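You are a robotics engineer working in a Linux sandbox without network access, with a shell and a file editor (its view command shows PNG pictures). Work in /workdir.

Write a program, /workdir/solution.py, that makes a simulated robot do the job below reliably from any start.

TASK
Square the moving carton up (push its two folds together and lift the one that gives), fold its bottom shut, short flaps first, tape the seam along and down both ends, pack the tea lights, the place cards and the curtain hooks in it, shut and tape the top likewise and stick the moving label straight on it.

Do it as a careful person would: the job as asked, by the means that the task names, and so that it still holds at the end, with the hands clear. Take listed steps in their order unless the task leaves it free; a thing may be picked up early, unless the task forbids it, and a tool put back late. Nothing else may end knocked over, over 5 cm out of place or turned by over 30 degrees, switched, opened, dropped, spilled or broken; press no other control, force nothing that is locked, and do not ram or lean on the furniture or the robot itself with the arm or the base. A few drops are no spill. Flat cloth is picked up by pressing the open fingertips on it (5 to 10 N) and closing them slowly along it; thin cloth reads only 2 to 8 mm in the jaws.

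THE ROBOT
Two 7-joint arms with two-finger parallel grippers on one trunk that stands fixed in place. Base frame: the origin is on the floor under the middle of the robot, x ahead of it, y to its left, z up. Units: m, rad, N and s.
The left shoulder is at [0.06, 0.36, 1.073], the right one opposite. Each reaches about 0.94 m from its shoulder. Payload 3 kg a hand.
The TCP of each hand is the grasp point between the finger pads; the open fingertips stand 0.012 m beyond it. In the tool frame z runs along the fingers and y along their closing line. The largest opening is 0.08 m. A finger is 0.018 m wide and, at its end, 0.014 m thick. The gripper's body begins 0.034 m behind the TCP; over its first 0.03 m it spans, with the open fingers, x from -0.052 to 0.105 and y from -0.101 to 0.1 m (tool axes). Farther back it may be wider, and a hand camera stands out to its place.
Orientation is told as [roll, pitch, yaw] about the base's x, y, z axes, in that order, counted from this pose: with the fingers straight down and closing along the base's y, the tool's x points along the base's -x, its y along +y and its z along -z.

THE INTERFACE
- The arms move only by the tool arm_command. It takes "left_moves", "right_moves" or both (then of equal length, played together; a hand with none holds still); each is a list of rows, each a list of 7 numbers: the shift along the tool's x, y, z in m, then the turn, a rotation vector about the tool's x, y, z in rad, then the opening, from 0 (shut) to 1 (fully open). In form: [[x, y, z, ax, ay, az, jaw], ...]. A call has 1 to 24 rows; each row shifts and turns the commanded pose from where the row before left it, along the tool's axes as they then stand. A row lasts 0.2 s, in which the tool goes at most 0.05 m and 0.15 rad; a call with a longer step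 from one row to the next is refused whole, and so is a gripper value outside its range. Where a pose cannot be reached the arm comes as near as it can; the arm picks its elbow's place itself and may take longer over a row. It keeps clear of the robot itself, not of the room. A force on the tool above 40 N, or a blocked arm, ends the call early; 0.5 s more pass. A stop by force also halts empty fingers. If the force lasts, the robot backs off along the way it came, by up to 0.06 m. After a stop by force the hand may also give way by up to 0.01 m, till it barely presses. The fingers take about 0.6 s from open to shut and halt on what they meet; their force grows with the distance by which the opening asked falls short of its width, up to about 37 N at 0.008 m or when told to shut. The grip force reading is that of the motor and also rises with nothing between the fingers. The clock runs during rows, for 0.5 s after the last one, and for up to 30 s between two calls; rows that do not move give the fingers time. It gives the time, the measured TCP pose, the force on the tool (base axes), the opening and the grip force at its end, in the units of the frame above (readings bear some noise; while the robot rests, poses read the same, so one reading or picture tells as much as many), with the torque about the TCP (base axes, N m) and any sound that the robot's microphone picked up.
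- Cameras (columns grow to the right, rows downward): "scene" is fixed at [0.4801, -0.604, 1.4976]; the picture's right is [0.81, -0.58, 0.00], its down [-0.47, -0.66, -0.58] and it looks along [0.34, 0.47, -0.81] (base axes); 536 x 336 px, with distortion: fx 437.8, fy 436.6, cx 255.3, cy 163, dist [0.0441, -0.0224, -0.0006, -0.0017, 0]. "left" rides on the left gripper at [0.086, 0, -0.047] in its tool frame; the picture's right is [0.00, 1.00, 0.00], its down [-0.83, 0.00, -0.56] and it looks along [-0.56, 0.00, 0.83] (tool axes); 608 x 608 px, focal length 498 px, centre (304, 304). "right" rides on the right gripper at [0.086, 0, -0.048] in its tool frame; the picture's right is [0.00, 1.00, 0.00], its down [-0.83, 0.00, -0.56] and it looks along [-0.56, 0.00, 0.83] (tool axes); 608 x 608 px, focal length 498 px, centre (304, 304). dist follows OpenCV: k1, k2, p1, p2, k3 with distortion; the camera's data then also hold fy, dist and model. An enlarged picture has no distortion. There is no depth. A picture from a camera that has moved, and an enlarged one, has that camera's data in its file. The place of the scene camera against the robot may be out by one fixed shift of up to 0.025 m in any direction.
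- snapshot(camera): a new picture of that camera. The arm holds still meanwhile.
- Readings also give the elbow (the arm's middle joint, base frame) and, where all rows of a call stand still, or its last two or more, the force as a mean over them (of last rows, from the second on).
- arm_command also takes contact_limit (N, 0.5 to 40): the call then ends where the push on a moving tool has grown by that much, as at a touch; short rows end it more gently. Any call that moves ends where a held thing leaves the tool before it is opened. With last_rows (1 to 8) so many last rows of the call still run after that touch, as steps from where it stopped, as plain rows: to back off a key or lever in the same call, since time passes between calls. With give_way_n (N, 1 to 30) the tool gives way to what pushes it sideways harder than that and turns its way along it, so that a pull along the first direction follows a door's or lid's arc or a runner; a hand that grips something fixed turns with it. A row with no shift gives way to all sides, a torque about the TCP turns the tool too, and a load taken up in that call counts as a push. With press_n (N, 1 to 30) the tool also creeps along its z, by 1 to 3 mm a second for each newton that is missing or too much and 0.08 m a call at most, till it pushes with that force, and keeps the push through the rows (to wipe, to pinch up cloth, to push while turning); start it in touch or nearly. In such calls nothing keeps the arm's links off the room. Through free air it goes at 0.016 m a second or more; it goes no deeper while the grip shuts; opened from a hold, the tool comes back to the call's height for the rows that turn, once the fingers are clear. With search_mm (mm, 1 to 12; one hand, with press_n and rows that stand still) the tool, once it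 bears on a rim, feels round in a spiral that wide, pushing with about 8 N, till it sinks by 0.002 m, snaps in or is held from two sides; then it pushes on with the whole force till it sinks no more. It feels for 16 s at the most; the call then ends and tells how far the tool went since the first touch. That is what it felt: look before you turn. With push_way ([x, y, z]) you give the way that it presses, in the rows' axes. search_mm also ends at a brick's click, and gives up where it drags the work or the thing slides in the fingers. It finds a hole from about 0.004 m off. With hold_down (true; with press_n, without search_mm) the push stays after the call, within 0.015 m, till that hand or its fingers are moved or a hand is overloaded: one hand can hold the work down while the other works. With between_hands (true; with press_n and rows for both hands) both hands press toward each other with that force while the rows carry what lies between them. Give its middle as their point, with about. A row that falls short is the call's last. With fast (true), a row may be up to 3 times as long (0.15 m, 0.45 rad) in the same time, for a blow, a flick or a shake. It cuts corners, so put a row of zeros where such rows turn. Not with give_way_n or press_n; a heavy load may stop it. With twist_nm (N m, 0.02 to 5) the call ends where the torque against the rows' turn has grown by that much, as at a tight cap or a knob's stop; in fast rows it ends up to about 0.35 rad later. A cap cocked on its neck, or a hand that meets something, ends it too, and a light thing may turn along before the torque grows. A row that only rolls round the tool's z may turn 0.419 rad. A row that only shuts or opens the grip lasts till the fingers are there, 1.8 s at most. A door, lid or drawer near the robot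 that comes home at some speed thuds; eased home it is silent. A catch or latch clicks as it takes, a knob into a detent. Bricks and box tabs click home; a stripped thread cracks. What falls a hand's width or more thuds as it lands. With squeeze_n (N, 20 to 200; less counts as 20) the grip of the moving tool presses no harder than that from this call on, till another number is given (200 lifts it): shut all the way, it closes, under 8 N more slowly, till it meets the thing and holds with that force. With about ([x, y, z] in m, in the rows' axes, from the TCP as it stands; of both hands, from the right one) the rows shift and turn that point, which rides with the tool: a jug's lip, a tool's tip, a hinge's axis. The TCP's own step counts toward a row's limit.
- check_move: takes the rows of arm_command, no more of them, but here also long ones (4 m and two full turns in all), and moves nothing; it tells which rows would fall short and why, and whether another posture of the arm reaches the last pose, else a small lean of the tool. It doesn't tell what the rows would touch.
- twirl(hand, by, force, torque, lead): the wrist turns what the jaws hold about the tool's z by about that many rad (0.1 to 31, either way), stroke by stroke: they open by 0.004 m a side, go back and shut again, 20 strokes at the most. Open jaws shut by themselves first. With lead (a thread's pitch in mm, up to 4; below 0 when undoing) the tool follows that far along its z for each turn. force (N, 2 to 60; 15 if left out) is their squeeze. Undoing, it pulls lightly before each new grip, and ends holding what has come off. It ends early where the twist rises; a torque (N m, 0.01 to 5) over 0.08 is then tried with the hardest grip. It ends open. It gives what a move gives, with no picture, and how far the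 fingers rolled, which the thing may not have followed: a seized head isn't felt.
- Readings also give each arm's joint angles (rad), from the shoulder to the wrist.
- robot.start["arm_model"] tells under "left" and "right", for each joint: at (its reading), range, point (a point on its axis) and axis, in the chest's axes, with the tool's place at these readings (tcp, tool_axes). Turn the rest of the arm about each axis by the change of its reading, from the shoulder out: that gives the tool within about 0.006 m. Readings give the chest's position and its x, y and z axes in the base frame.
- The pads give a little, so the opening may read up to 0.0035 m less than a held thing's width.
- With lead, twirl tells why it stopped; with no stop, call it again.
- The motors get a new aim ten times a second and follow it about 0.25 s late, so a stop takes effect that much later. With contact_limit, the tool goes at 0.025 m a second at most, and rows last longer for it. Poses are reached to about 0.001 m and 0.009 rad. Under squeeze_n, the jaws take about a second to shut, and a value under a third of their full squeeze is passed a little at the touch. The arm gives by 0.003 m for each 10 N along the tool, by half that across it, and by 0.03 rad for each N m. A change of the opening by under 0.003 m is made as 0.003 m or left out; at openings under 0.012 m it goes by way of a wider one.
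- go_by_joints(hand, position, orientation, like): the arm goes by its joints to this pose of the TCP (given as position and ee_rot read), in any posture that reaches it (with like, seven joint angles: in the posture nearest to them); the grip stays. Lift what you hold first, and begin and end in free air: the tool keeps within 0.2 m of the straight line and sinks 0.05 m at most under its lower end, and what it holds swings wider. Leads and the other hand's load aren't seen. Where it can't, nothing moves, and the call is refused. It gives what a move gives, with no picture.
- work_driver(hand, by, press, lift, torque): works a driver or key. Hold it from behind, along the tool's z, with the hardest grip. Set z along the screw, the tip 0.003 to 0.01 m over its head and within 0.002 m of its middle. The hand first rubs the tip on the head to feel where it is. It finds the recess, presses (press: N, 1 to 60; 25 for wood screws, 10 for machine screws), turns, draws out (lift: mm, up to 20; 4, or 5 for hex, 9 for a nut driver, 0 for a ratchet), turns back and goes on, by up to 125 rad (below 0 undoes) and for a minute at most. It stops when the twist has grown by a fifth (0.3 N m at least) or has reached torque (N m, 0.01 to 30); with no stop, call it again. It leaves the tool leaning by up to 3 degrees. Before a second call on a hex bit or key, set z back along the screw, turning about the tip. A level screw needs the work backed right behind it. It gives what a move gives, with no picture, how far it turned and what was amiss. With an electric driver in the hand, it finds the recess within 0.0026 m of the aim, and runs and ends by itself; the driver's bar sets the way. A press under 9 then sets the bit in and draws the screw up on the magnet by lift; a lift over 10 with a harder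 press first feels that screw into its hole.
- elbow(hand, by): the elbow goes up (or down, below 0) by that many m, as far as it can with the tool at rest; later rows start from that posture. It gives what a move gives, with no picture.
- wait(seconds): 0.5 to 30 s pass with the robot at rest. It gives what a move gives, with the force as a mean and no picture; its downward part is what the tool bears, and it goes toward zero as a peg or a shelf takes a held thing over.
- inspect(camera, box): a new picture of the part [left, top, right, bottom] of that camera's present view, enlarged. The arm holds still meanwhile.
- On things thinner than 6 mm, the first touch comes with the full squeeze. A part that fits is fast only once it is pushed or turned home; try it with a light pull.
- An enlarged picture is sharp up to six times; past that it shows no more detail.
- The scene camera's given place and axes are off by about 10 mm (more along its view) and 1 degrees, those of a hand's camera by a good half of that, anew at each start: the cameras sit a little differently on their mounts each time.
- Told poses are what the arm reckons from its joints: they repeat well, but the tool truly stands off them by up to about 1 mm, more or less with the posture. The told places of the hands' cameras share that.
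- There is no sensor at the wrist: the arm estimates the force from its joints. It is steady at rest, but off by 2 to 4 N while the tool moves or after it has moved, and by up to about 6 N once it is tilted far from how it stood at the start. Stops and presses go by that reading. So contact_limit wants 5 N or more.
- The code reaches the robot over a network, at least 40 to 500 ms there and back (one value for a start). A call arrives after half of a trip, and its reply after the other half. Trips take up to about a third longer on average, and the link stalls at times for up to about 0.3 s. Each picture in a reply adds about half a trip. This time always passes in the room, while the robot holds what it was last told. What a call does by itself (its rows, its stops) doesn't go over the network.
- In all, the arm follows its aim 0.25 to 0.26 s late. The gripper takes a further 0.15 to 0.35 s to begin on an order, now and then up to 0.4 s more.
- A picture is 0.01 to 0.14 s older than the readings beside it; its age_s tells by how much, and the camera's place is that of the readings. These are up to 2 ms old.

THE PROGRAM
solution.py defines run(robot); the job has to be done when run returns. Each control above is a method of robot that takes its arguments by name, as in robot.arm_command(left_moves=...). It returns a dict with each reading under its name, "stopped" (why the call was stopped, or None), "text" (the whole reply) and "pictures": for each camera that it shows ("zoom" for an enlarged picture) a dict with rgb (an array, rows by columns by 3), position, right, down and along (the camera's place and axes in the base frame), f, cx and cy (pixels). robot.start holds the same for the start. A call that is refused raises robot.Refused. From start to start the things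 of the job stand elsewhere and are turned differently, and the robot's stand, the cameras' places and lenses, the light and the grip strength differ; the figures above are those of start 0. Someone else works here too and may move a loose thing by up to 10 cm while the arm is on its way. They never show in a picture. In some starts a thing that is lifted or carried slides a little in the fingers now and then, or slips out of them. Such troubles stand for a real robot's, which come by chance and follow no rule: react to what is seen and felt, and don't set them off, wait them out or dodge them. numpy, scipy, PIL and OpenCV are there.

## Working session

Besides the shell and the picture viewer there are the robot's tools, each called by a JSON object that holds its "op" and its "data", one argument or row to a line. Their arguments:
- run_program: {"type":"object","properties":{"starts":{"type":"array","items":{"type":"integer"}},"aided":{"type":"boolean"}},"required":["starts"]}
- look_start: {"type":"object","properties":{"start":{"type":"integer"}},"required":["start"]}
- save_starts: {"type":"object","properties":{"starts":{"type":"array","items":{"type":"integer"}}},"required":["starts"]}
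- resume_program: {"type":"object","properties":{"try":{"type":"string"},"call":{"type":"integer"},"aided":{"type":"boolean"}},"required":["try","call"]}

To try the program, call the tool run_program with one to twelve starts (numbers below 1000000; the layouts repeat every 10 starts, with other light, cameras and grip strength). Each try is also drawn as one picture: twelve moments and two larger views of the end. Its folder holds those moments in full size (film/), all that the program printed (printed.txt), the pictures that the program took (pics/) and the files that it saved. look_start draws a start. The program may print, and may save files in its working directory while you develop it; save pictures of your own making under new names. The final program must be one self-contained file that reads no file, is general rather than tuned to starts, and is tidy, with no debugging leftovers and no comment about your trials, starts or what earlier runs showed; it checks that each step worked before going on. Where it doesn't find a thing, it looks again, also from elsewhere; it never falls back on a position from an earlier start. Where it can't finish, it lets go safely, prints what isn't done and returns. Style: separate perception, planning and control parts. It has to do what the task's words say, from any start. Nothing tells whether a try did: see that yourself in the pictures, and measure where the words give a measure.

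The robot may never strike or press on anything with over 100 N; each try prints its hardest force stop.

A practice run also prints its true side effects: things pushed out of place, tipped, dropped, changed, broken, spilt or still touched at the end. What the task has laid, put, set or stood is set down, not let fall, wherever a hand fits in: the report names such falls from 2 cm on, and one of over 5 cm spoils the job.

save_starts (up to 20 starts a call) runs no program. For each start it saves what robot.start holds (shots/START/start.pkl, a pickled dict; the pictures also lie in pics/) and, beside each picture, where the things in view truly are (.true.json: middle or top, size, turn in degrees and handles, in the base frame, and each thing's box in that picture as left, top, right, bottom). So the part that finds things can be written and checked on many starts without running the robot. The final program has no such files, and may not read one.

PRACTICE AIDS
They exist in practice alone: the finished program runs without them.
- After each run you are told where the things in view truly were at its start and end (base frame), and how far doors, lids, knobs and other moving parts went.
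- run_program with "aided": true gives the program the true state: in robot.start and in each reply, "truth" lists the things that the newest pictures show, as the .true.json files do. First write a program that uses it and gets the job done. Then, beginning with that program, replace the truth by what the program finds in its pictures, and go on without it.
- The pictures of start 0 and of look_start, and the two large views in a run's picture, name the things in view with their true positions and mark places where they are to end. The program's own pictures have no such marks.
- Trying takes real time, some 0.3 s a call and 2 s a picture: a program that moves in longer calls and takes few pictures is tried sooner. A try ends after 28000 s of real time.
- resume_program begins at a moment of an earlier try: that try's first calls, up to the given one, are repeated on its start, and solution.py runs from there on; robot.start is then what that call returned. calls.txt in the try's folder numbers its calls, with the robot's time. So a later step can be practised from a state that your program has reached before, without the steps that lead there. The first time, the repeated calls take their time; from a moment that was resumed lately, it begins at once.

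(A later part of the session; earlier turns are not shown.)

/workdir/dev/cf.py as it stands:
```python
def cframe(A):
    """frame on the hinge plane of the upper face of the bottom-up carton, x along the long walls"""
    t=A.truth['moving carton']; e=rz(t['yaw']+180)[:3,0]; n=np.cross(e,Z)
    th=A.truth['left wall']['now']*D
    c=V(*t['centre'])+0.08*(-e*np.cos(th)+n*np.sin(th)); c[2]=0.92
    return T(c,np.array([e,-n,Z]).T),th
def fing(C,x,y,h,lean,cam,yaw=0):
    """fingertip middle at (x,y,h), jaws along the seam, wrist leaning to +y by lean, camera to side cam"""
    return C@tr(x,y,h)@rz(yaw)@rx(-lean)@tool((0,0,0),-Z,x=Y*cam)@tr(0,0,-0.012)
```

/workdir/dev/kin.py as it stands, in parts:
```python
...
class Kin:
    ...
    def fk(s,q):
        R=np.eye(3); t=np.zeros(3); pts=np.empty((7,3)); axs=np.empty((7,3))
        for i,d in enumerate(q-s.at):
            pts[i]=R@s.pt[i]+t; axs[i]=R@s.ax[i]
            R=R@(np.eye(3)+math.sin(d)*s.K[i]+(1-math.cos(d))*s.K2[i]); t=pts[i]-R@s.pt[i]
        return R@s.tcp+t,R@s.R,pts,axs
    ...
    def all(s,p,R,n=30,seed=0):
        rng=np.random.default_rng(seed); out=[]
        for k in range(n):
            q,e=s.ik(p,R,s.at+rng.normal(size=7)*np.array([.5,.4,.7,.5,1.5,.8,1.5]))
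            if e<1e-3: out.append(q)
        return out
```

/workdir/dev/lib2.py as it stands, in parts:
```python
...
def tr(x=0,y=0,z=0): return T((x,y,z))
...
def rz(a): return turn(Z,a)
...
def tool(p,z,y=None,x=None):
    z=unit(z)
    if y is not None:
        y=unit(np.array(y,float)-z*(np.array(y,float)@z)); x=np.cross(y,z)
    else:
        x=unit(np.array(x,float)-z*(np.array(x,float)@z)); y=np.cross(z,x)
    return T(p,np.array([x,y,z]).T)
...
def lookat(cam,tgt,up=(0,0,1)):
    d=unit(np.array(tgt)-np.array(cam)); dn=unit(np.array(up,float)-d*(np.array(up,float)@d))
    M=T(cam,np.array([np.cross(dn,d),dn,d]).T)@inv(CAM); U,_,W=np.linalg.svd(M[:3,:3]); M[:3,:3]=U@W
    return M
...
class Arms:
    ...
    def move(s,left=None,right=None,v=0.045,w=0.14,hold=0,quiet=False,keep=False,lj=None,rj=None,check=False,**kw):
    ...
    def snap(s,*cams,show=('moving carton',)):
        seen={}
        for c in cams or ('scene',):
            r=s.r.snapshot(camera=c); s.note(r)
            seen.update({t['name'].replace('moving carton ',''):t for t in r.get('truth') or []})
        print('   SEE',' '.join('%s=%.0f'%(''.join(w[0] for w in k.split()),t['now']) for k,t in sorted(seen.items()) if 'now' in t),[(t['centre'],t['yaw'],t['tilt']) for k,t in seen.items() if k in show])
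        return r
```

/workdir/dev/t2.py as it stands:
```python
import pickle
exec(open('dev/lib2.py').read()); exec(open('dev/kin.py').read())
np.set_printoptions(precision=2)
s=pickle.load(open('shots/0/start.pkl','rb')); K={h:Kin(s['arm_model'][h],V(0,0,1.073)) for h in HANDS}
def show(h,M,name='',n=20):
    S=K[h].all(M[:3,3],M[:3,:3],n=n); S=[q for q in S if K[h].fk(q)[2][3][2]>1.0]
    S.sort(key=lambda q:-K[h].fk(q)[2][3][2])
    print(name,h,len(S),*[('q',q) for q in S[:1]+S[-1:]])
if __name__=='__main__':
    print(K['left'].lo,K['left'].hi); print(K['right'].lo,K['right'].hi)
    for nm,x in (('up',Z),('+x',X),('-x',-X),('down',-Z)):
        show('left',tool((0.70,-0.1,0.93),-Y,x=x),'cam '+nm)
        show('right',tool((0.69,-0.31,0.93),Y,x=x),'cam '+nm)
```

View /workdir/v/a.png

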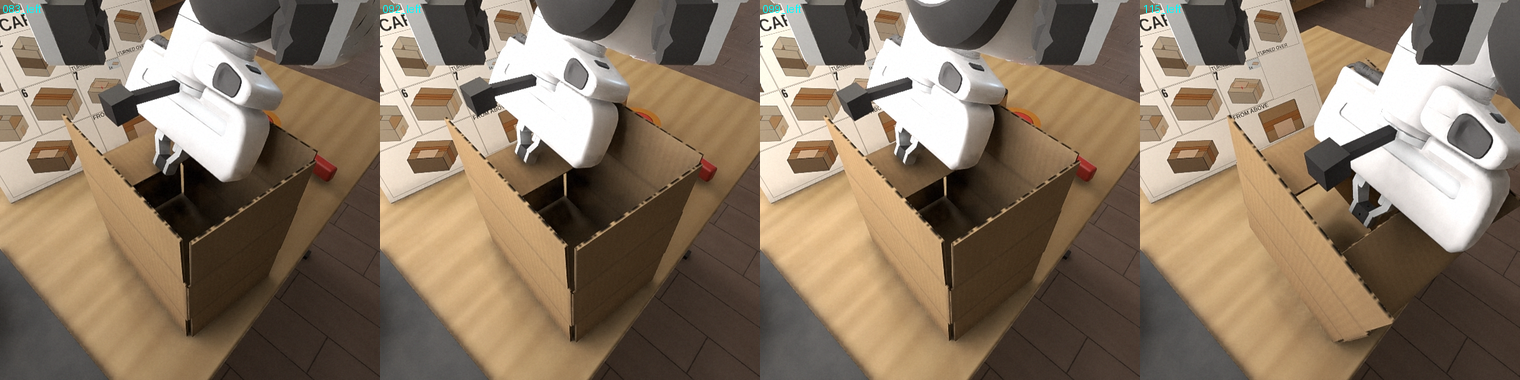

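```bash
cd /workdir; sed -n '74,86p' runs/024_start10/calls.txt | tr '\n' ';'; cat > dev/t3.py <<'EOF'
exec(open('dev/t2.py').read().split("if __name__")[0]); exec(open('dev/cf.py').read())
def nat(h,M):
    """solutions with the elbow up: q7 range and the smallest q4"""
    S=[q for q in K[h].all(M[:3,3],M[:3,:3],n=14) if K[h].fk(q)[2][3][2]>1.08 and q[1]>-0.3 and abs(q[0])<1.5]
    if not S: return 'none'
    q=min(S,key=lambda q:abs(q[2])); return '%s q7 %.1f..%.1f'%(q,min(q[6] for q in S),max(q[6] for q in S))
if __name__=='__main__':
  for yc in (-0.15,-0.25):
    C=tr(0.69,yc,0.92)@rz(-5)
    for h,x,lean,cam in (('right',-0.11,0,1),('right',-0.08,-25,1),('right',0,-45,1),('right',0.11,0,1),('right',0.11,0,-1),('right',0.08,25,-1),('left',0,25,-1),('left',0,45,-1),('left',0,45,1),('left',0,70,1),('left',0,70,-1)):
        print(yc,h,x,lean,cam,nat(h,fing(C,x,0.05*(h=='left'),0.02,lean,cam)))
EOF
python3 dev/t3.py
```

```text
74 115.9 s arm_command;75 115.9 s snapshot;76 116.1 s snapshot;77 117.3 s arm_command;78 117.4 s snapshot;79 117.5 s snapshot;80 118.8 s arm_command;81 118.9 s snapshot;82 119.0 s snapshot;83 120.2 s arm_command;84 123.2 s arm_command;85 126.0 s arm_command;86 126.1 s snapshot;-0.15 right -0.11 0 1 [ 0.55  0.2  -0.15  2.14  0.04  0.8   2.03] q7 -3.6..2.0
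-0.15 right -0.08 -25 1 [ 0.33  0.23 -0.03  2.15  0.66  0.7   1.46] q7 1.3..1.6
-0.15 right 0 -45 1 [ 0.25  0.45 -0.1   1.87  1.08  0.94  1.1 ] q7 1.0..1.2
-0.15 right 0.11 0 1 [ 0.23  0.84  0.05  1.1  -0.04  1.2   1.94] q7 1.7..2.0
-0.15 right 0.11 0 -1 [ 0.27  0.84 -0.    1.1   0.    1.2  -1.22] q7 -1.4..-1.0
-0.15 right 0.08 25 -1 [ 0.39  0.91 -0.01  0.99 -0.38  1.46 -1.02] q7 -1.3..-0.8
-0.15 left 0 25 -1 [0.54 0.77 0.02 1.3  0.47 0.92 1.77] q7 1.6..2.0
-0.15 left 0 45 -1 [ 0.56  0.75 -0.07  1.4   1.03  0.92  1.36] q7 1.3..1.7
-0.15 left 0 45 1 [ 0.44  0.75  0.09  1.41  0.92  0.86 -1.74] q7 -1.8..-0.9
-0.15 left 0 70 1 [ 0.33  0.8   0.14  1.44  1.4   1.03 -2.15] q7 -2.2..-1.5
-0.15 left 0 70 -1 [ 0.45  0.8  -0.03  1.44  1.51  1.1   0.98] q7 1.0..1.4
-0.25 right -0.11 0 1 [ 0.3   0.12 -0.07  2.25  0.01  0.77  1.88] q7 -3.6..2.0
-0.25 right -0.08 -25 1 [-0.    0.18  0.12  2.2   0.61  0.76  1.33] q7 1.2..1.4
-0.25 right 0 -45 1 [-0.12  0.43  0.13  1.89  0.92  0.99  1.05] q7 0.9..1.1
-0.25 right 0.11 0 1 [ 0.11  0.75  0.03  1.26 -0.03  1.13  1.81] q7 1.5..1.9
-0.25 right 0.11 0 -1 [ 0.17  0.75 -0.05  1.26  0.04  1.13 -1.37] q7 -1.5..-1.1
-0.25 right 0.08 25 -1 [ 0.26  0.75 -0.01  1.27 -0.42  1.3  -1.08] q7 -1.5..-0.9
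-0.25 left 0 25 -1 [ 0.65  1.08 -0.    0.77  0.42  1.09  1.98] q7 1.8..2.0
-0.25 left 0 45 -1 [ 0.66  0.96 -0.07  1.06  0.97  0.91  1.57] q7 1.5..1.9
-0.25 left 0 45 1 [ 0.59  0.95  0.05  1.07  0.86  0.87 -1.55] q7 -1.6..-0.9
-0.25 left 0 70 1 [ 0.47  0.97  0.15  1.16  1.38  0.93 -2.01] q7 -2.0..-1.9
-0.25 left 0 70 -1 [0.56 0.97 0.   1.16 1.49 0.99 1.12] q7 1.1..1.5
```

```bash
cd /workdir; cat > dev/e3.py <<'EOF'
def run(robot):
    A=Arms(robot); A.snap('left')
    A.move(left=tool((0.6,0.2,1.1),-Z,x=-X),quiet=True)
    C,th=cframe(A); sg=-1
    P=lambda s,h: fing(C,sg*(0.11-s),0,h+0.004,-25,1)
    arc=lambda b: P(0.078*np.sin(b*D),0.078*np.cos(b*D)+0.002*np.sin(b*D))
    A.move(right=[P(0.2,0.11),P(0,0.11),P(0,0.087)],quiet=True); A.move(right=[arc(b) for b in range(0,86,5)],v=0.01,keep=True,hold=2); A.snap('right')
    A.move(right=[P(0.075,0.06),P(0.03,0.06),P(0.028,0.04)],quiet=True)
    A.move(right=[P(0.035,0.007),P(0.035,-0.008)],v=0.008,hold=2,keep=True); A.snap('right')
    A.move(right=[P(0.04,0.11),lookat((0.55,-0.36,1.15),(0.69,-0.19,0.92))],quiet=True); A.snap('right')
    C,th=cframe(A)
    P=lambda s,h: fing(C,0,0.081-s,h+0.003,20,1)
    arc=lambda b: P(0.078*np.sin(b*D),0.004+0.078*np.cos(b*D)+0.002*np.sin(b*D))
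    A.move(left=[P(0,0.12),P(0,0.09)],lj=1,quiet=True)
    for a in (15,30,50,70,88):
        A.move(left=[arc(b) for b in (a-15,a-10,a-5,a)],v=0.008,hold=2,keep=True); A.snap('right')
        if A.last['stopped']: break
EOF
cat dev/lib2.py dev/cf.py dev/e3.py > solution.py
```

```text
(no output)
```

{"op": "resume_program", "data": {
  "try": "runs/024_start10",
  "call": 82,
  "aided": true
}}

```text
start 10: the program ran to its end; ended at 148 s after 19 calls; force stops 1, the hardest at 46 N; side effects: moving carton front bottom is still touched; picture: runs/025_start10/film.png
truly, at the start (base frame, m): moving carton middle [0.738, -0.127, 0.742], turned -94.0 degrees; tea lights middle [0.657, 0.07, 0.77], turned -7.0 degrees; moving carton inside top [0.693, -0.124, 0.823], turned -94.0 degrees; place cards middle [0.636, 0.19, 0.764], turned -93.0 degrees; curtain hooks middle [0.721, 0.186, 0.766], turned -84.0 degrees; moving label middle [0.851, 0.138, 0.824], turned -89.0 degrees; moving carton back bottom flap middle [0.637, -0.281, 0.751], turned to 0.0 degrees (shut 90.0, open 0.0); moving carton back wall middle [0.728, -0.286, 0.751], turned to 178.0 degrees (shut 90.0, open 0.0); moving carton front bottom flap middle [0.647, -0.121, 0.742], turned to 0.0 degrees (shut 90.0, open 0.0); black felt board middle [0.771, 0.147, 0.744], turned -89.0 degrees; moving carton back top flap middle [0.819, -0.292, 0.751], turned to 0.0 degrees (shut 90.0, open 0.0); moving carton left bottom flap middle [0.652, -0.091, 0.748], turned to 0.0 degrees (shut 90.0, open 0.0); moving carton left wall middle [0.74, -0.097, 0.748], turned to 2.0 degrees (shut 90.0, open 0.0); red tape gun middle [0.749, -0.506, 0.769], turned -11.0 degrees;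 moving carton front top flap middle [0.829, -0.132, 0.742], turned to 0.0 degrees (shut 90.0, open 0.0); moving carton left top flap middle [0.827, -0.102, 0.748], turned to 0.0 degrees (shut 90.0, open 0.0)
truly, at the end (base frame, m): moving carton middle [0.661, -0.156, 0.871], turned 174.0 degrees; tea lights middle [0.643, 0.1, 0.77], turned 42.0 degrees; moving carton inside top [0.653, -0.237, 0.915], turned 174.0 degrees; place cards middle [0.635, 0.191, 0.764], turned -93.0 degrees; curtain hooks middle [0.721, 0.186, 0.766], turned -84.0 degrees; moving label middle [0.851, 0.138, 0.824], turned -89.0 degrees; moving carton front bottom flap middle [0.661, -0.158, 0.962], turned to 2.3 degrees (shut 90.0, open 0.0); moving carton left bottom flap middle [0.728, -0.244, 0.938], turned to 59.8 degrees (shut 90.0, open 0.0); moving carton right bottom flap middle [0.57, -0.23, 0.944], turned to 48.8 degrees (shut 90.0, open 0.0); moving carton back bottom flap middle [0.642, -0.32, 0.962], turned to -1.4 degrees (shut 90.0, open 0.0); moving carton left wall middle [0.763, -0.248, 0.871], turned to 88.9 degrees (shut 90.0, open 0.0); moving carton right wall middle [0.54, -0.226, 0.871], turned to 88.9 degrees (shut 90.0, open 0.0); moving carton back wall middle [0.642, -0.319, 0.871], turned to 91.1 degrees (shut 90.0, open 0.0); moving carton front top flap middle [0.661, -0.15, 0.78], turned to -8.3 degrees (shut 90.0, open 0.0); moving carton left top flap middle [0.762, -0.248, 0.783], turned to 0.5 degrees (shut 90.0, open 0.0); moving carton right top flap middle [0.54, -0.226, 0.783], turned to -0.0 degrees (shut 90.0, open 0.0)
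truly, parts that move: moving carton back bottom flap turns from 90 (shut) to 0 (open) degrees: 0 at the start, -2 to 1.1 on the way, -1.4 at the end; moving carton back wall turns from 90 (shut) to 0 (open) degrees: 178 at the start, 90.1 to 178 on the way, 91.1 at the end; moving carton front bottom flap turns from 90 (shut) to 0 (open) degrees: 0 at the start, -0.7 to 4.2 on the way, 2.3 at the end; moving carton back top flap turns from 90 (shut) to 0 (open) degrees: 0 at the start, 0 to 2.1 on the way, 1.3 at the end; moving carton left bottom flap turns from 90 (shut) to 0 (open) degrees: 0 at the start, 0 to 109.2 on the way, 59.8 at the end; moving carton left wall turns from 90 (shut) to 0 (open) degrees: 2 at the start, 2 to 89.9 on the way, 88.9 at the end; moving carton front top flap turns from 90 (shut) to 0 (open) degrees: 0 at the start, -19.4 to 1.1 on the way, -8.3 at the end; moving carton left top flap turns from 90 (shut) to 0 (open) degrees: 0 at the start, 0 to 1.3 on the way, 0.5 at the end
   SEE bbf=-0 btf=1 bw=92 fbf=-1 ftf=0 lbf=60 ltf=-0 lw=88 rbf=-0 rw=88 [([0.712, -0.109, 0.871], 171.0, 90)]
128 r [ 0.664 -0.188  0.945] e [1 0 1] 0.3° F [1.2, 0.7, 4.6] T [-0.11, -0.05, 0.21] g 0.0
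   SEE bbf=-2 btf=2 bw=91 fbf=-1 ftf=1 lbf=60 lw=89 rbf=82 rtf=0 rw=89 [([0.708, -0.11, 0.871], 171.0, 90)]
132 r [ 0.621 -0.182  0.927] e [-1 -1  0] 0.4° F [-0.7, 0.3, 4.5] T [0.01, -0.11, 0.02] g 0.0
   SEE bbf=-2 btf=1 bw=90 fbf=-1 ftf=1 lbf=66 lw=90 rbf=96 rtf=-0 rw=90 [([0.661, -0.103, 0.871], 174.0, 90)]
   SEE bbf=-2 btf=1 bw=90 fbf=-1 lbf=60 ltf=0 lw=90 rbf=49 rtf=-0 rw=90 [([0.663, -0.103, 0.871], 174.0, 90)]
142 l [ 0.663 -0.117  1.015] e [2 1 1] 0.4° F [-0.6, 4.3, 5.4] T [-0.12, -0.05, 0.02] g 0.08
   SEE bbf=-2 bw=91 fbf=4 ftf=-0 lbf=60 ltf=0 lw=89 rbf=49 rtf=-0 rw=89 [([0.662, -0.115, 0.871], 174.0, 90)]
144 l [ 0.662 -0.135  1.014] e [2 1 8] 0.4° F [-0.3, 6.2, 14.0] T [-0.07, 0.25, -0.11] g 0.08
   SEE bbf=-2 bw=90 fbf=4 ftf=-9 lbf=60 ltf=0 lw=90 rbf=49 rtf=-0 rw=90 [([0.661, -0.132, 0.871], 174.0, 90)]
146 l [ 0.661 -0.153  1.011] e [ 4  4 21] 0.6° F [-4.0, 13.2, 34.7] T [0.04, 0.31, -0.05] g 0.08
   SEE bbf=-2 bw=90 fbf=4 ftf=-19 lbf=60 ltf=1 lw=90 rbf=49 rtf=-0 rw=90 [([0.661, -0.15, 0.867], 174.0, 90)]
   NOTE ['stopped in row 2 (left hand): the force on the tool passed its limit at 46 N (the readings are from after the stop); the commanded']
147 l [ 0.662 -0.157  1.015] e [ 6 14 48] 1.0° F [1.1, -0.8, 9.7] T [0.2, 0.21, -0.06] g 0.0798
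   SEE bbf=-1 bw=91 fbf=2 ftf=-8 lbf=60 ltf=0 lw=89 rbf=49 rtf=-0 rw=89 [([0.661, -0.156, 0.871], 174.0, 90)]
```

```bash
cd /workdir; python3 dev/show.py 380 4 last -6 -4 -3 -1
```

```text
/workdir/runs/025_start10 (1520, 380)
```

View /workdir/v/a.png

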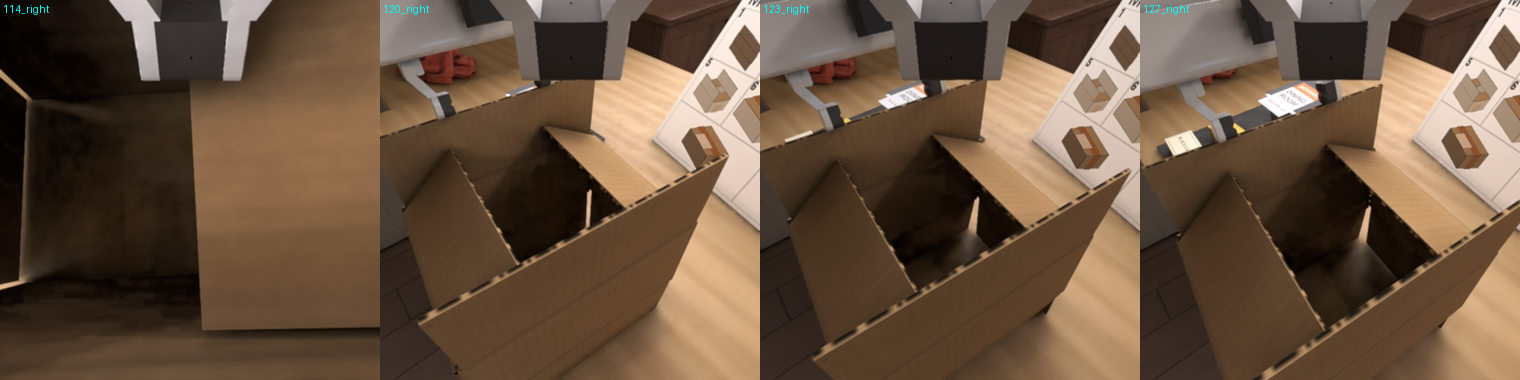

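```bash
cd /workdir && ls && ls dev runs && cat dev/lib2.py dev/cf.py
```

```text
dev
pics
runs
shots
solution.py
start0
v
dev:
base0.py
cf.py
e1.py
e2.py
e3.py
kin.py
lib1.py
lib2.py
mont.py
show.py
t1.py
t2.py
t3.py
util.py

runs:
002_start9
003_start0
004_start0
005_start10
006_start10
007_start10
008_start10
009_start10
010_start10
011_start10
012_start10
013_start10
014_start0
015_start0
016_start0
017_start0
018_start0
019_start10
020_start10
021_start10
022_start10
023_start10
024_start10
025_start10
import numpy as np, cv2, math
from scipy.spatial.transform import Rotation as Rot
np.set_printoptions(precision=3,suppress=True,linewidth=170)
D=np.pi/180
X,Y,Z=np.eye(3)
R0=np.diag([-1.0,1.0,-1.0])
def V(*a): return np.array(a,float)
def unit(a): a=np.array(a,float); return a/np.linalg.norm(a)
def T(p=(0,0,0),R=None):
    M=np.eye(4); M[:3,3]=p
    if R is not None: M[:3,:3]=R
    return M
def tr(x=0,y=0,z=0): return T((x,y,z))
def turn(ax,deg): return T(R=Rot.from_rotvec(unit(ax)*deg*D).as_matrix())
def rx(a): return turn(X,a)
def ry(a): return turn(Y,a)
def rz(a): return turn(Z,a)
inv=np.linalg.inv
def ap(M,p): return np.asarray(p,float)@M[:3,:3].T+M[:3,3]
def tool(p,z,y=None,x=None):
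    z=unit(z)
    if y is not None:
        y=unit(np.array(y,float)-z*(np.array(y,float)@z)); x=np.cross(y,z)
    else:
        x=unit(np.array(x,float)-z*(np.array(x,float)@z)); y=np.cross(z,x)
    return T(p,np.array([x,y,z]).T)
CAM=T((0.086,0,-0.047),np.array([[0,1,0],[-0.8265,0,-0.563],[-0.563,0,0.8265]]).T)
def lookat(cam,tgt,up=(0,0,1)):
    d=unit(np.array(tgt)-np.array(cam)); dn=unit(np.array(up,float)-d*(np.array(up,float)@d))
    M=T(cam,np.array([np.cross(dn,d),dn,d]).T)@inv(CAM); U,_,W=np.linalg.svd(M[:3,:3]); M[:3,:3]=U@W
    return M
def ang(A,B): return Rot.from_matrix(A[:3,:3].T@B[:3,:3]).magnitude()/D
HANDS=('left','right')
class Arms:
    def __init__(s,robot):
        s.r=robot; s.last=robot.start
        s.jaw={h:(min(1,robot.start[h+'_finger_gap']/0.08) if robot.start[h+'_grasp_force']<8 else 0) for h in HANDS}
        s.truth={}; s.note(robot.start); s.cmd={h:s.pose(h) for h in HANDS}
    def note(s,r):
        for t in r.get('truth') or []: s.truth[t['name'].replace('moving carton ','')]=t
    def pose(s,h): return T(s.last[h+'_position'],Rot.from_euler('xyz',s.last[h+'_ee_rot']).as_matrix()@R0)
    def rows(s,paths,v,w,keep,jaws):
        cur={h:(s.cmd[h] if keep else s.pose(h)) for h in paths}; rows={h:[] for h in paths}
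        for k in range(max(len(p) for p in paths.values())):
            tg={}; n=1
            for h,path in paths.items():
                M=path[min(k,len(path)-1)]
                rv=Rot.from_matrix(cur[h][:3,:3].T@M[:3,:3]).as_rotvec()
                tg[h]=(M,rv); n=max(n,int(np.ceil(max(np.linalg.norm(M[:3,3]-cur[h][:3,3])/v,np.linalg.norm(rv)/w))))
            for h,(M,rv) in tg.items():
                Rc=cur[h][:3,:3]
                for i in range(n):
                    rows[h].append([float(x) for x in [*(Rc.T@(M[:3,3]-cur[h][:3,3])/n),*(rv/n),jaws[h]]])
                    Rc=Rc@Rot.from_rotvec(rv/n).as_matrix()
                cur[h]=M
        return rows,cur
    def move(s,left=None,right=None,v=0.045,w=0.14,hold=0,quiet=False,keep=False,lj=None,rj=None,check=False,**kw):
        if lj is not None:
            s.jaw['left']=lj
            if left is None: left=s.cmd['left'] if keep else s.pose('left')
        if rj is not None:
            s.jaw['right']=rj
            if right is None: right=s.cmd['right'] if keep else s.pose('right')
        paths={h:(p if isinstance(p,list) else [p]) for h,p in (('left',left),('right',right)) if p is not None}
        rows,cur=s.rows(paths,v,w,keep,s.jaw)
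        for h in rows: rows[h]+=[[0,0,0,0,0,0,float(s.jaw[h])]]*hold
        N=len(next(iter(rows.values())))
        for i in range(0,N,24):
            part={h+'_moves':rows[h][i:i+24] for h in rows}
            if check: print('   CHECK',s.r.check_move(**part)['text'][:500])
            s.last=s.r.arm_command(**part,**kw)
            if s.last['stopped']: break
        for h in rows: s.cmd[h]=s.pose(h) if s.last['stopped'] else cur[h]
        s.report(cur,quiet)
        return s.last
    def report(s,cur,quiet=False):
        extra=[l for l in s.last['text'].split('\n') if not l.startswith(('left','right','chest','time','stops so far'))]
        if extra: print('   NOTE',[e[:130] for e in extra])
        for h in cur:
            M=s.pose(h); e=(M[:3,3]-cur[h][:3,3])*1000
            if not quiet or np.linalg.norm(e)>4 or ang(M,cur[h])>2:
                print('%.0f'%s.last['time'],h[0],M[:3,3],'e',np.round(e).astype(int),'%.1f°'%ang(M,cur[h]),'F',s.last[h+'_force'],'T',s.last[h+'_torque'],'g',s.last[h+'_finger_gap'],*(['q',np.round(s.last[h+'_joint angles'],1)] if ang(M,cur[h])>2 else []))
    def joints(s,h,M,like=None):
        kw={} if like is None else {'like':[float(x) for x in like]}
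        s.last=s.r.go_by_joints(hand=h,position=[float(x) for x in M[:3,3]],orientation=[float(x) for x in Rot.from_matrix(M[:3,:3]@R0).as_euler('xyz')],**kw)
        s.cmd[h]=M; s.report({h:M},True)
    def snap(s,*cams,show=('moving carton',)):
        seen={}
        for c in cams or ('scene',):
            r=s.r.snapshot(camera=c); s.note(r)
            seen.update({t['name'].replace('moving carton ',''):t for t in r.get('truth') or []})
        print('   SEE',' '.join('%s=%.0f'%(''.join(w[0] for w in k.split()),t['now']) for k,t in sorted(seen.items()) if 'now' in t),[(t['centre'],t['yaw'],t['tilt']) for k,t in seen.items() if k in show])
        return r
def cframe(A):
    """frame on the hinge plane of the upper face of the bottom-up carton, x along the long walls"""
    t=A.truth['moving carton']; e=rz(t['yaw']+180)[:3,0]; n=np.cross(e,Z)
    th=A.truth['left wall']['now']*D
    c=V(*t['centre'])+0.08*(-e*np.cos(th)+n*np.sin(th)); c[2]=0.92
    return T(c,np.array([e,-n,Z]).T),th
def fing(C,x,y,h,lean,cam,yaw=0):
    """fingertip middle at (x,y,h), jaws along the seam, wrist leaning to +y by lean, camera to side cam"""
    return C@tr(x,y,h)@rz(yaw)@rx(-lean)@tool((0,0,0),-Z,x=Y*cam)@tr(0,0,-0.012)
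```

```bash
cd /workdir && cat dev/e3.py && cat dev/show.py && cat dev/kin.py
```

```text
def run(robot):
    A=Arms(robot); A.snap('left')
    A.move(left=tool((0.6,0.2,1.1),-Z,x=-X),quiet=True)
    C,th=cframe(A); sg=-1
    P=lambda s,h: fing(C,sg*(0.11-s),0,h+0.004,-25,1)
    arc=lambda b: P(0.078*np.sin(b*D),0.078*np.cos(b*D)+0.002*np.sin(b*D))
    A.move(right=[P(0.2,0.11),P(0,0.11),P(0,0.087)],quiet=True); A.move(right=[arc(b) for b in range(0,86,5)],v=0.01,keep=True,hold=2); A.snap('right')
    A.move(right=[P(0.075,0.06),P(0.03,0.06),P(0.028,0.04)],quiet=True)
    A.move(right=[P(0.035,0.007),P(0.035,-0.008)],v=0.008,hold=2,keep=True); A.snap('right')
    A.move(right=[P(0.04,0.11),lookat((0.55,-0.36,1.15),(0.69,-0.19,0.92))],quiet=True); A.snap('right')
    C,th=cframe(A)
    P=lambda s,h: fing(C,0,0.081-s,h+0.003,20,1)
    arc=lambda b: P(0.078*np.sin(b*D),0.004+0.078*np.cos(b*D)+0.002*np.sin(b*D))
    A.move(left=[P(0,0.12),P(0,0.09)],lj=1,quiet=True)
    for a in (15,30,50,70,88):
        A.move(left=[arc(b) for b in (a-15,a-10,a-5,a)],v=0.008,hold=2,keep=True); A.snap('right')
        if A.last['stopped']: break
import sys,glob,os
from PIL import Image, ImageDraw
# usage: show.py size cols run item... ; item = picture number (hand pictures are turned upright), fN = film frame, 'all'
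size,cols=int(sys.argv[1]),int(sys.argv[2]); run=sorted(glob.glob('/workdir/runs/%s*'%(sys.argv[3] if sys.argv[3]!='last' else '')))[-1]
fs=[]
for it in sys.argv[4:]:
    crop=None
    if ':' in it: it,c=it.split(':'); crop=[int(x) for x in c.split(',')]
    if it=='all': g=[f for f in sorted(glob.glob(run+'/pics/*.png')) if not os.path.basename(f).startswith('000')]
    elif it in('left','right','scene','zoom'): g=[f for f in sorted(glob.glob(run+'/pics/*_%s.png'%it)) if not os.path.basename(f).startswith('000')]
    elif it[0]=='f': g=glob.glob(run+'/film/%02d_*.png'%int(it[1:]))
    elif it[0]=='-': g=[sorted(glob.glob(run+'/pics/*.png'))[int(it)]]
    else: g=sorted(glob.glob(run+'/pics/%03d_*.png'%int(it)))
    fs+=[(f,crop) for f in g]
ims=[]
for f,crop in fs:
    im=Image.open(f).convert('RGB')
    if im.width==im.height: im=im.rotate(180)
    if crop: im=im.crop(crop)
    im=im.resize((size,int(size*im.height/im.width)),Image.LANCZOS); ImageDraw.Draw(im).text((3,3),os.path.basename(f)[:-4],fill=(0,255,255)); ims.append(im)
rows=[ims[i:i+cols] for i in range(0,len(ims),cols)]
W=Image.new('RGB',(size*min(cols,len(ims)),sum(max(i.height for i in r) for r in rows))); y=0
for r in rows:
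    for k,im in enumerate(r): W.paste(im,(k*size,y))
    y+=max(i.height for i in r)
W.save('/workdir/v/a.png'); print(run,W.size)
def skew(a): return np.array([[0,-a[2],a[1]],[a[2],0,-a[0]],[-a[1],a[0],0]])
class Kin:
    def __init__(s, m, chest):
        s.at=np.array(m['at']); s.lo,s.hi=np.array(m['range']).T
        s.pt=np.array(m['point'])+chest; s.ax=np.array(m['axis']); s.ax/=np.linalg.norm(s.ax,axis=1)[:,None]
        s.tcp=np.array(m['tcp'])+chest; s.R=np.array(m['tool_axes']).T
        s.K=[skew(a) for a in s.ax]; s.K2=[k@k for k in s.K]
    def fk(s,q):
        R=np.eye(3); t=np.zeros(3); pts=np.empty((7,3)); axs=np.empty((7,3))
        for i,d in enumerate(q-s.at):
            pts[i]=R@s.pt[i]+t; axs[i]=R@s.ax[i]
            R=R@(np.eye(3)+math.sin(d)*s.K[i]+(1-math.cos(d))*s.K2[i]); t=pts[i]-R@s.pt[i]
        return R@s.tcp+t,R@s.R,pts,axs
    def ik(s,p,R,q,it=40,margin=0.05):
        q=np.array(q,float)
        for _ in range(it):
            pc,Rc,pts,axs=s.fk(q)
            e=np.r_[p-pc,0.3*cv2.Rodrigues(R@Rc.T)[0].ravel()]
            err=np.linalg.norm(e)
            if err<3e-4: break
            J=np.vstack([np.cross(axs,pc-pts).T,0.3*axs.T])
            for _ in range(2):
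                dq=J.T@np.linalg.solve(J@J.T+(2e-4+0.02*err**2*10)*np.eye(6),e)
                st=((q<=s.lo+margin+1e-9)&(dq<0))|((q>=s.hi-margin-1e-9)&(dq>0))
                if not st.any(): break
                J[:,st]=0
            q=np.clip(q+dq*min(1,0.5/np.abs(dq).max()),s.lo+margin,s.hi-margin)
        return q,err
    def all(s,p,R,n=30,seed=0):
        rng=np.random.default_rng(seed); out=[]
        for k in range(n):
            q,e=s.ik(p,R,s.at+rng.normal(size=7)*np.array([.5,.4,.7,.5,1.5,.8,1.5]))
            if e<1e-3: out.append(q)
        return out
```

```bash
cd /workdir && for n in 010 022 023 024 016; do echo "=== $n"; sed -n '/^def run/,$p' runs/${n}_*/solution.py; done; cat dev/util.py; cat dev/t3.py
```

```text
=== 010
def run(robot):
    A=Arms(robot); c=A.truth['moving carton']; yaw=(c['yaw']+90)*D
    Q=rot(Z,yaw); o=V(*c['centre'][:2],0.74)
    P=lambda x,y,z: o+Q@V(x,y,z)
    A.move(left=(V(0.6,0.15,1.0),rpy(0,0,0),1),right=lookat([0.6,-0.25,1.06],[0.6,0.15,1.06]));A.snap('right')
    A.move(left=(V(0.6,0.15,1.0),rpy(0,0,-np.pi/2),1));A.snap('right')
    robot.inspect(camera='right',box=[204,150,404,350])
    A.move(left=(V(0.6,0.15,1.0),rpy(0,0,0),0));robot.inspect(camera='right',box=[154,150,404,400])
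    RL=tool(Q@V(0.0,-np.tan(9*D),-1),x=Q@Y); RR=tool(Q@V(0,np.tan(12*D),-1),x=Q@Y)
    A.move(right=(V(0.6,-0.3,1.0),rpy(0,0,0)),quiet=True)
    A.move(left=(P(0,0.13,0.15),RL,0.6),right=(P(0,-0.29,0.15),RR,0.6),quiet=True)
    A.move(left=(P(0,0.124,0.03),RL),right=(P(0,-0.287,0.03),RR),quiet=True)
    zl,zr=0.014,0.019
    A.move(right=(P(0,-0.287,zr),RR),left=(P(0,0.124,zl),RL),v=0.01,quiet=True)
    A.move(right=(P(0,-0.265,zr),RR),left=(P(-0.003,0.104,zl),RL),v=0.003,keep=True)
    for z in (0.01,0.03,0.06,0.085):
        A.move(right=(P(0,-0.265,zr+z),RR),v=0.003,keep=True)
        A.snap('right')
    A.snap('scene')
=== 022
def run(robot):
    A=Arms(robot); Q=rz(-4)
    a=ap(A.pose('left'),(-0.009,0,0.012)); c=ap(A.pose('right'),(0.009,0,0.012)); m=(a+c)/2
    def hands(m,L,el,ll,lr,roll=0,spin=0,e=1):
        F=T(m)@Q@ry(roll); u=V(0,-np.cos(el*D),np.sin(el*D))
        return (F@T(-u*L/2)@rx(-ll)@tool((0,0,0),-Z,x=Y)@tr(0.009*e,0,-0.012), F@T(u*L/2)@ry(-spin)@rx(lr)@tool((0,0,0),-Z,x=Y)@tr(-0.009*e,0,-0.012))
    def go(*specs,**kw):
        H=[hands(*s) for s in specs]
        A.move(left=[h[0] for h in H],right=[h[1] for h in H],keep=True,**kw)
    off=-0.006
    go((m,diag(38)+off,15,9,12),(m+Z*0.03,diag(42)+off,14,9,20),(m+Z*0.1,diag(46)+off,10,20,30),(m+Z*0.15,diag(52)+off,5,40,45),(m+Z*0.17,diag(60)+off,0,60,60),v=0.015,w=0.08,quiet=True)
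    m=m+Z*0.17
    go((m,diag(80)+off,0,88,88),v=0.01,hold=3); A.move(rj=0,keep=True,hold=3); A.snap('scene')
    go((m,diag(84)+off,0,88,88,40,10),(m+V(-0.04,0,-0.02),diag(88)+off,0,88,88,70,20),v=0.02,w=0.1); A.snap('scene')
    m=V(m[0]-0.05,m[1],0.872)
    go((m+Z*0.03,diag(90)+off,0,88,88,90,28),(m,diag(90)+off,0,88,88,90,28),v=0.01,w=0.1); A.snap('scene')
    for th in (130,145,155):
        go((m,diag(th)+0.003,0,88,88,90,28),v=0.008,hold=3); A.snap('scene')
    go((m,diag(90)+0.04,0,88,88,90,28),v=0.01,hold=5); A.snap('scene')
    robot.wait(seconds=20); A.snap('scene')
=== 023
def run(robot):
    A=Arms(robot)
    A.move(left=tr(0,0.01,0.22)@A.pose('left'),quiet=True); A.move(right=[tr(0,-0.02,0.0)@A.pose('right')@rz(-30),tr(0,-0.02,0.22)@A.pose('right')@rz(-50)],quiet=True)
    A.move(left=lookat((0.52,0.0,1.22),(0.69,-0.19,0.92)),right=tool((0.66,-0.36,1.1),-Z,x=-X),quiet=True)
    A.snap('scene','left')
    C,th=cframe(A)
    G=C@tool((-0.08*np.cos(th),-0.08*np.sin(th),0.069),-Z,x=-X)
    A.move(right=[tr(0,0,0.08)@G,G],rj=0.5,quiet=True); A.move(rj=0,hold=2,quiet=True)
    C2=tr(0.69,-0.19,0.92)@rz(-8)
    g=inv(C)@G; y0=np.arctan2(C[1,0],C[0,0])/D
    A.move(right=[T(C[:3,3]+(C2[:3,3]-C[:3,3])*u)@rz(y0+(-8-y0)*u)@g for u in np.linspace(0,1,8)],v=0.015,w=0.08,hold=2,quiet=True)
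    A.move(rj=0.5,hold=2,quiet=True); A.move(right=tr(0,0,0.1)@A.cmd['right'],quiet=True)
    A.snap('left')
    for sg in (1,):
        C,th=cframe(A)
        P=lambda s,h,y=0.0,lean=0: fing(C,sg*(0.11-s),y,h,-lean,1)
        A.move(right=[P(0,0.11),P(0,0.088)],rj=0,quiet=True)
        for h in (0.080,0.078,0.076): A.move(right=P(0,h),v=0.004,hold=3,keep=True)
        for a in (15,30,45):
            A.move(right=[P(0.078*np.sin(b*D),0.078*np.cos(b*D)-0.002+0.002*np.sin(b*D)) for b in (a-10,a-5,a)],v=0.008,hold=2,keep=True); A.snap('left')
=== 024
def run(robot):
    A=Arms(robot); A.snap('left')
    C,th=cframe(A)
    for sg in (1,-1):
        P=lambda s,h,y=0.0,lean=0: fing(C,sg*(0.11-s),y,h,-lean,1)
        arc=lambda b,y=0,lean=0: P(0.078*np.sin(b*D),0.078*np.cos(b*D)+0.002*np.sin(b*D)+0.009*np.sin(lean*D),y,lean)
        if sg<0:
            A.move(right=[P(0,0.11),P(0,0.085)],quiet=True); A.move(right=[arc(b) for b in range(0,46,5)],v=0.008,keep=True)
        A.move(right=[arc(55,0.003,10),arc(65,0.006,20),arc(75,0.01,30),arc(85,0.01,30)],v=0.01,hold=2); A.snap('left','right')
        A.move(right=[P(0.075,0.07,0.01,30),P(0.03,0.07,0.01,30),P(0.028,0.04,0.01,30)],quiet=True); A.snap('left','right')
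        for s,h in ((0.036,0.007),(0.036,-0.004),(0.034,-0.012),(0.033,-0.017)):
            A.move(right=P(s,h,0.01,30),v=0.008,hold=2,keep=True); A.snap('left','right')
        A.move(right=P(0.04,0.11,0.01,30),quiet=True); A.snap('left','right')
        C,th=cframe(A)
=== 016
def run(robot):
    A=Arms(robot)
    grip=tool((-0.04,-0.19,0.008),-Z,x=-Y); S=('red tape gun',)
    A.move(left=tool((0.72,0.0,1.0),-Z,y=Y),right=tr(0,0,0.15)@A.pose('right'),v=0.03,quiet=True)
    A.move(right=[gunpose((0.80,-0.28,0.82),50,-X)@grip],left=lookat((0.77,-0.02,0.86),(0.77,-0.28,0.78)),hold=3,w=0.1)
    A.snap('left',show=S)
    A.move(right=gunpose((0.80,-0.28,0.775),50,-X)@grip,hold=3)
    for z in (0.768,0.764,0.760):
        A.move(right=gunpose((0.80,-0.28,z),50,-X)@grip,hold=3,v=0.002,keep=True)
    A.snap('left',show=S)
    for x in (0.78,0.74,0.70):
        A.move(right=gunpose((x,-0.28,0.760),50,-X)@grip,hold=3,v=0.005,keep=True)
    A.snap('left',show=S)
    print([t for k,t in A.truth.items() if 'tape' in k])
import numpy as np, cv2, json, pickle, glob
from PIL import Image
def loadpic(path):
    d=json.load(open(path[:-4]+'.json')); d={k:(np.array(v) if isinstance(v,list) else v) for k,v in d.items()}
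    d['rgb']=np.array(Image.open(path).convert('RGB')); return d
def proj(p,X):
    X=np.atleast_2d(X)-p['position']; z=X@p['along']; x=X@p['right']/z; y=X@p['down']/z
    if 'dist' in p:
        k1,k2,p1,p2,k3=p['dist']; r2=x*x+y*y; f=1+k1*r2+k2*r2**2+k3*r2**3
        x,y=x*f+2*p1*x*y+p2*(r2+2*x*x), y*f+p1*(r2+2*y*y)+2*p2*x*y
    return np.c_[p['cx']+p['f']*x,p['cy']+p.get('fy',p['f'])*y]
def ortho(p,x0,x1,y0,y1,z,res=0.001):
    xs=np.arange(x1,x0,-res); ys=np.arange(y1,y0,-res)
    X,Y=np.meshgrid(xs,ys,indexing='ij')
    uv=proj(p,np.c_[X.ravel(),Y.ravel(),np.full(X.size,z)]).astype(np.float32)-0.5
    return cv2.remap(p['rgb'],uv[:,0].reshape(X.shape),uv[:,1].reshape(X.shape),cv2.INTER_CUBIC)
def grid(im,x1,y1,res,step):
    im=im.copy()
    x=np.floor(x1/step)*step
    while (x1-x)/res<im.shape[0]:
        r=int(round((x1-x)/res)); im[r]=im[r]*0.6+np.array([0,100,100]); cv2.putText(im,'%.2f'%x,(0,r),0,0.35,(0,255,255),1); x-=step
    y=np.floor(y1/step)*step
    while (y1-y)/res<im.shape[1]:
        c=int(round((y1-y)/res)); im[:,c]=im[:,c]*0.6+np.array([0,100,100]); cv2.putText(im,'%.2f'%y,(c,10),0,0.35,(0,255,255),1); y-=step
    return im
exec(open('dev/t2.py').read().split("if __name__")[0]); exec(open('dev/cf.py').read())
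def nat(h,M):
    """solutions with the elbow up: q7 range and the smallest q4"""
    S=[q for q in K[h].all(M[:3,3],M[:3,:3],n=14) if K[h].fk(q)[2][3][2]>1.08 and q[1]>-0.3 and abs(q[0])<1.5]
    if not S: return 'none'
    q=min(S,key=lambda q:abs(q[2])); return '%s q7 %.1f..%.1f'%(q,min(q[6] for q in S),max(q[6] for q in S))
if __name__=='__main__':
  for yc in (-0.15,-0.25):
    C=tr(0.69,yc,0.92)@rz(-5)
    for h,x,lean,cam in (('right',-0.11,0,1),('right',-0.08,-25,1),('right',0,-45,1),('right',0.11,0,1),('right',0.11,0,-1),('right',0.08,25,-1),('left',0,25,-1),('left',0,45,-1),('left',0,45,1),('left',0,70,1),('left',0,70,-1)):
        print(yc,h,x,lean,cam,nat(h,fing(C,x,0.05*(h=='left'),0.02,lean,cam)))
```

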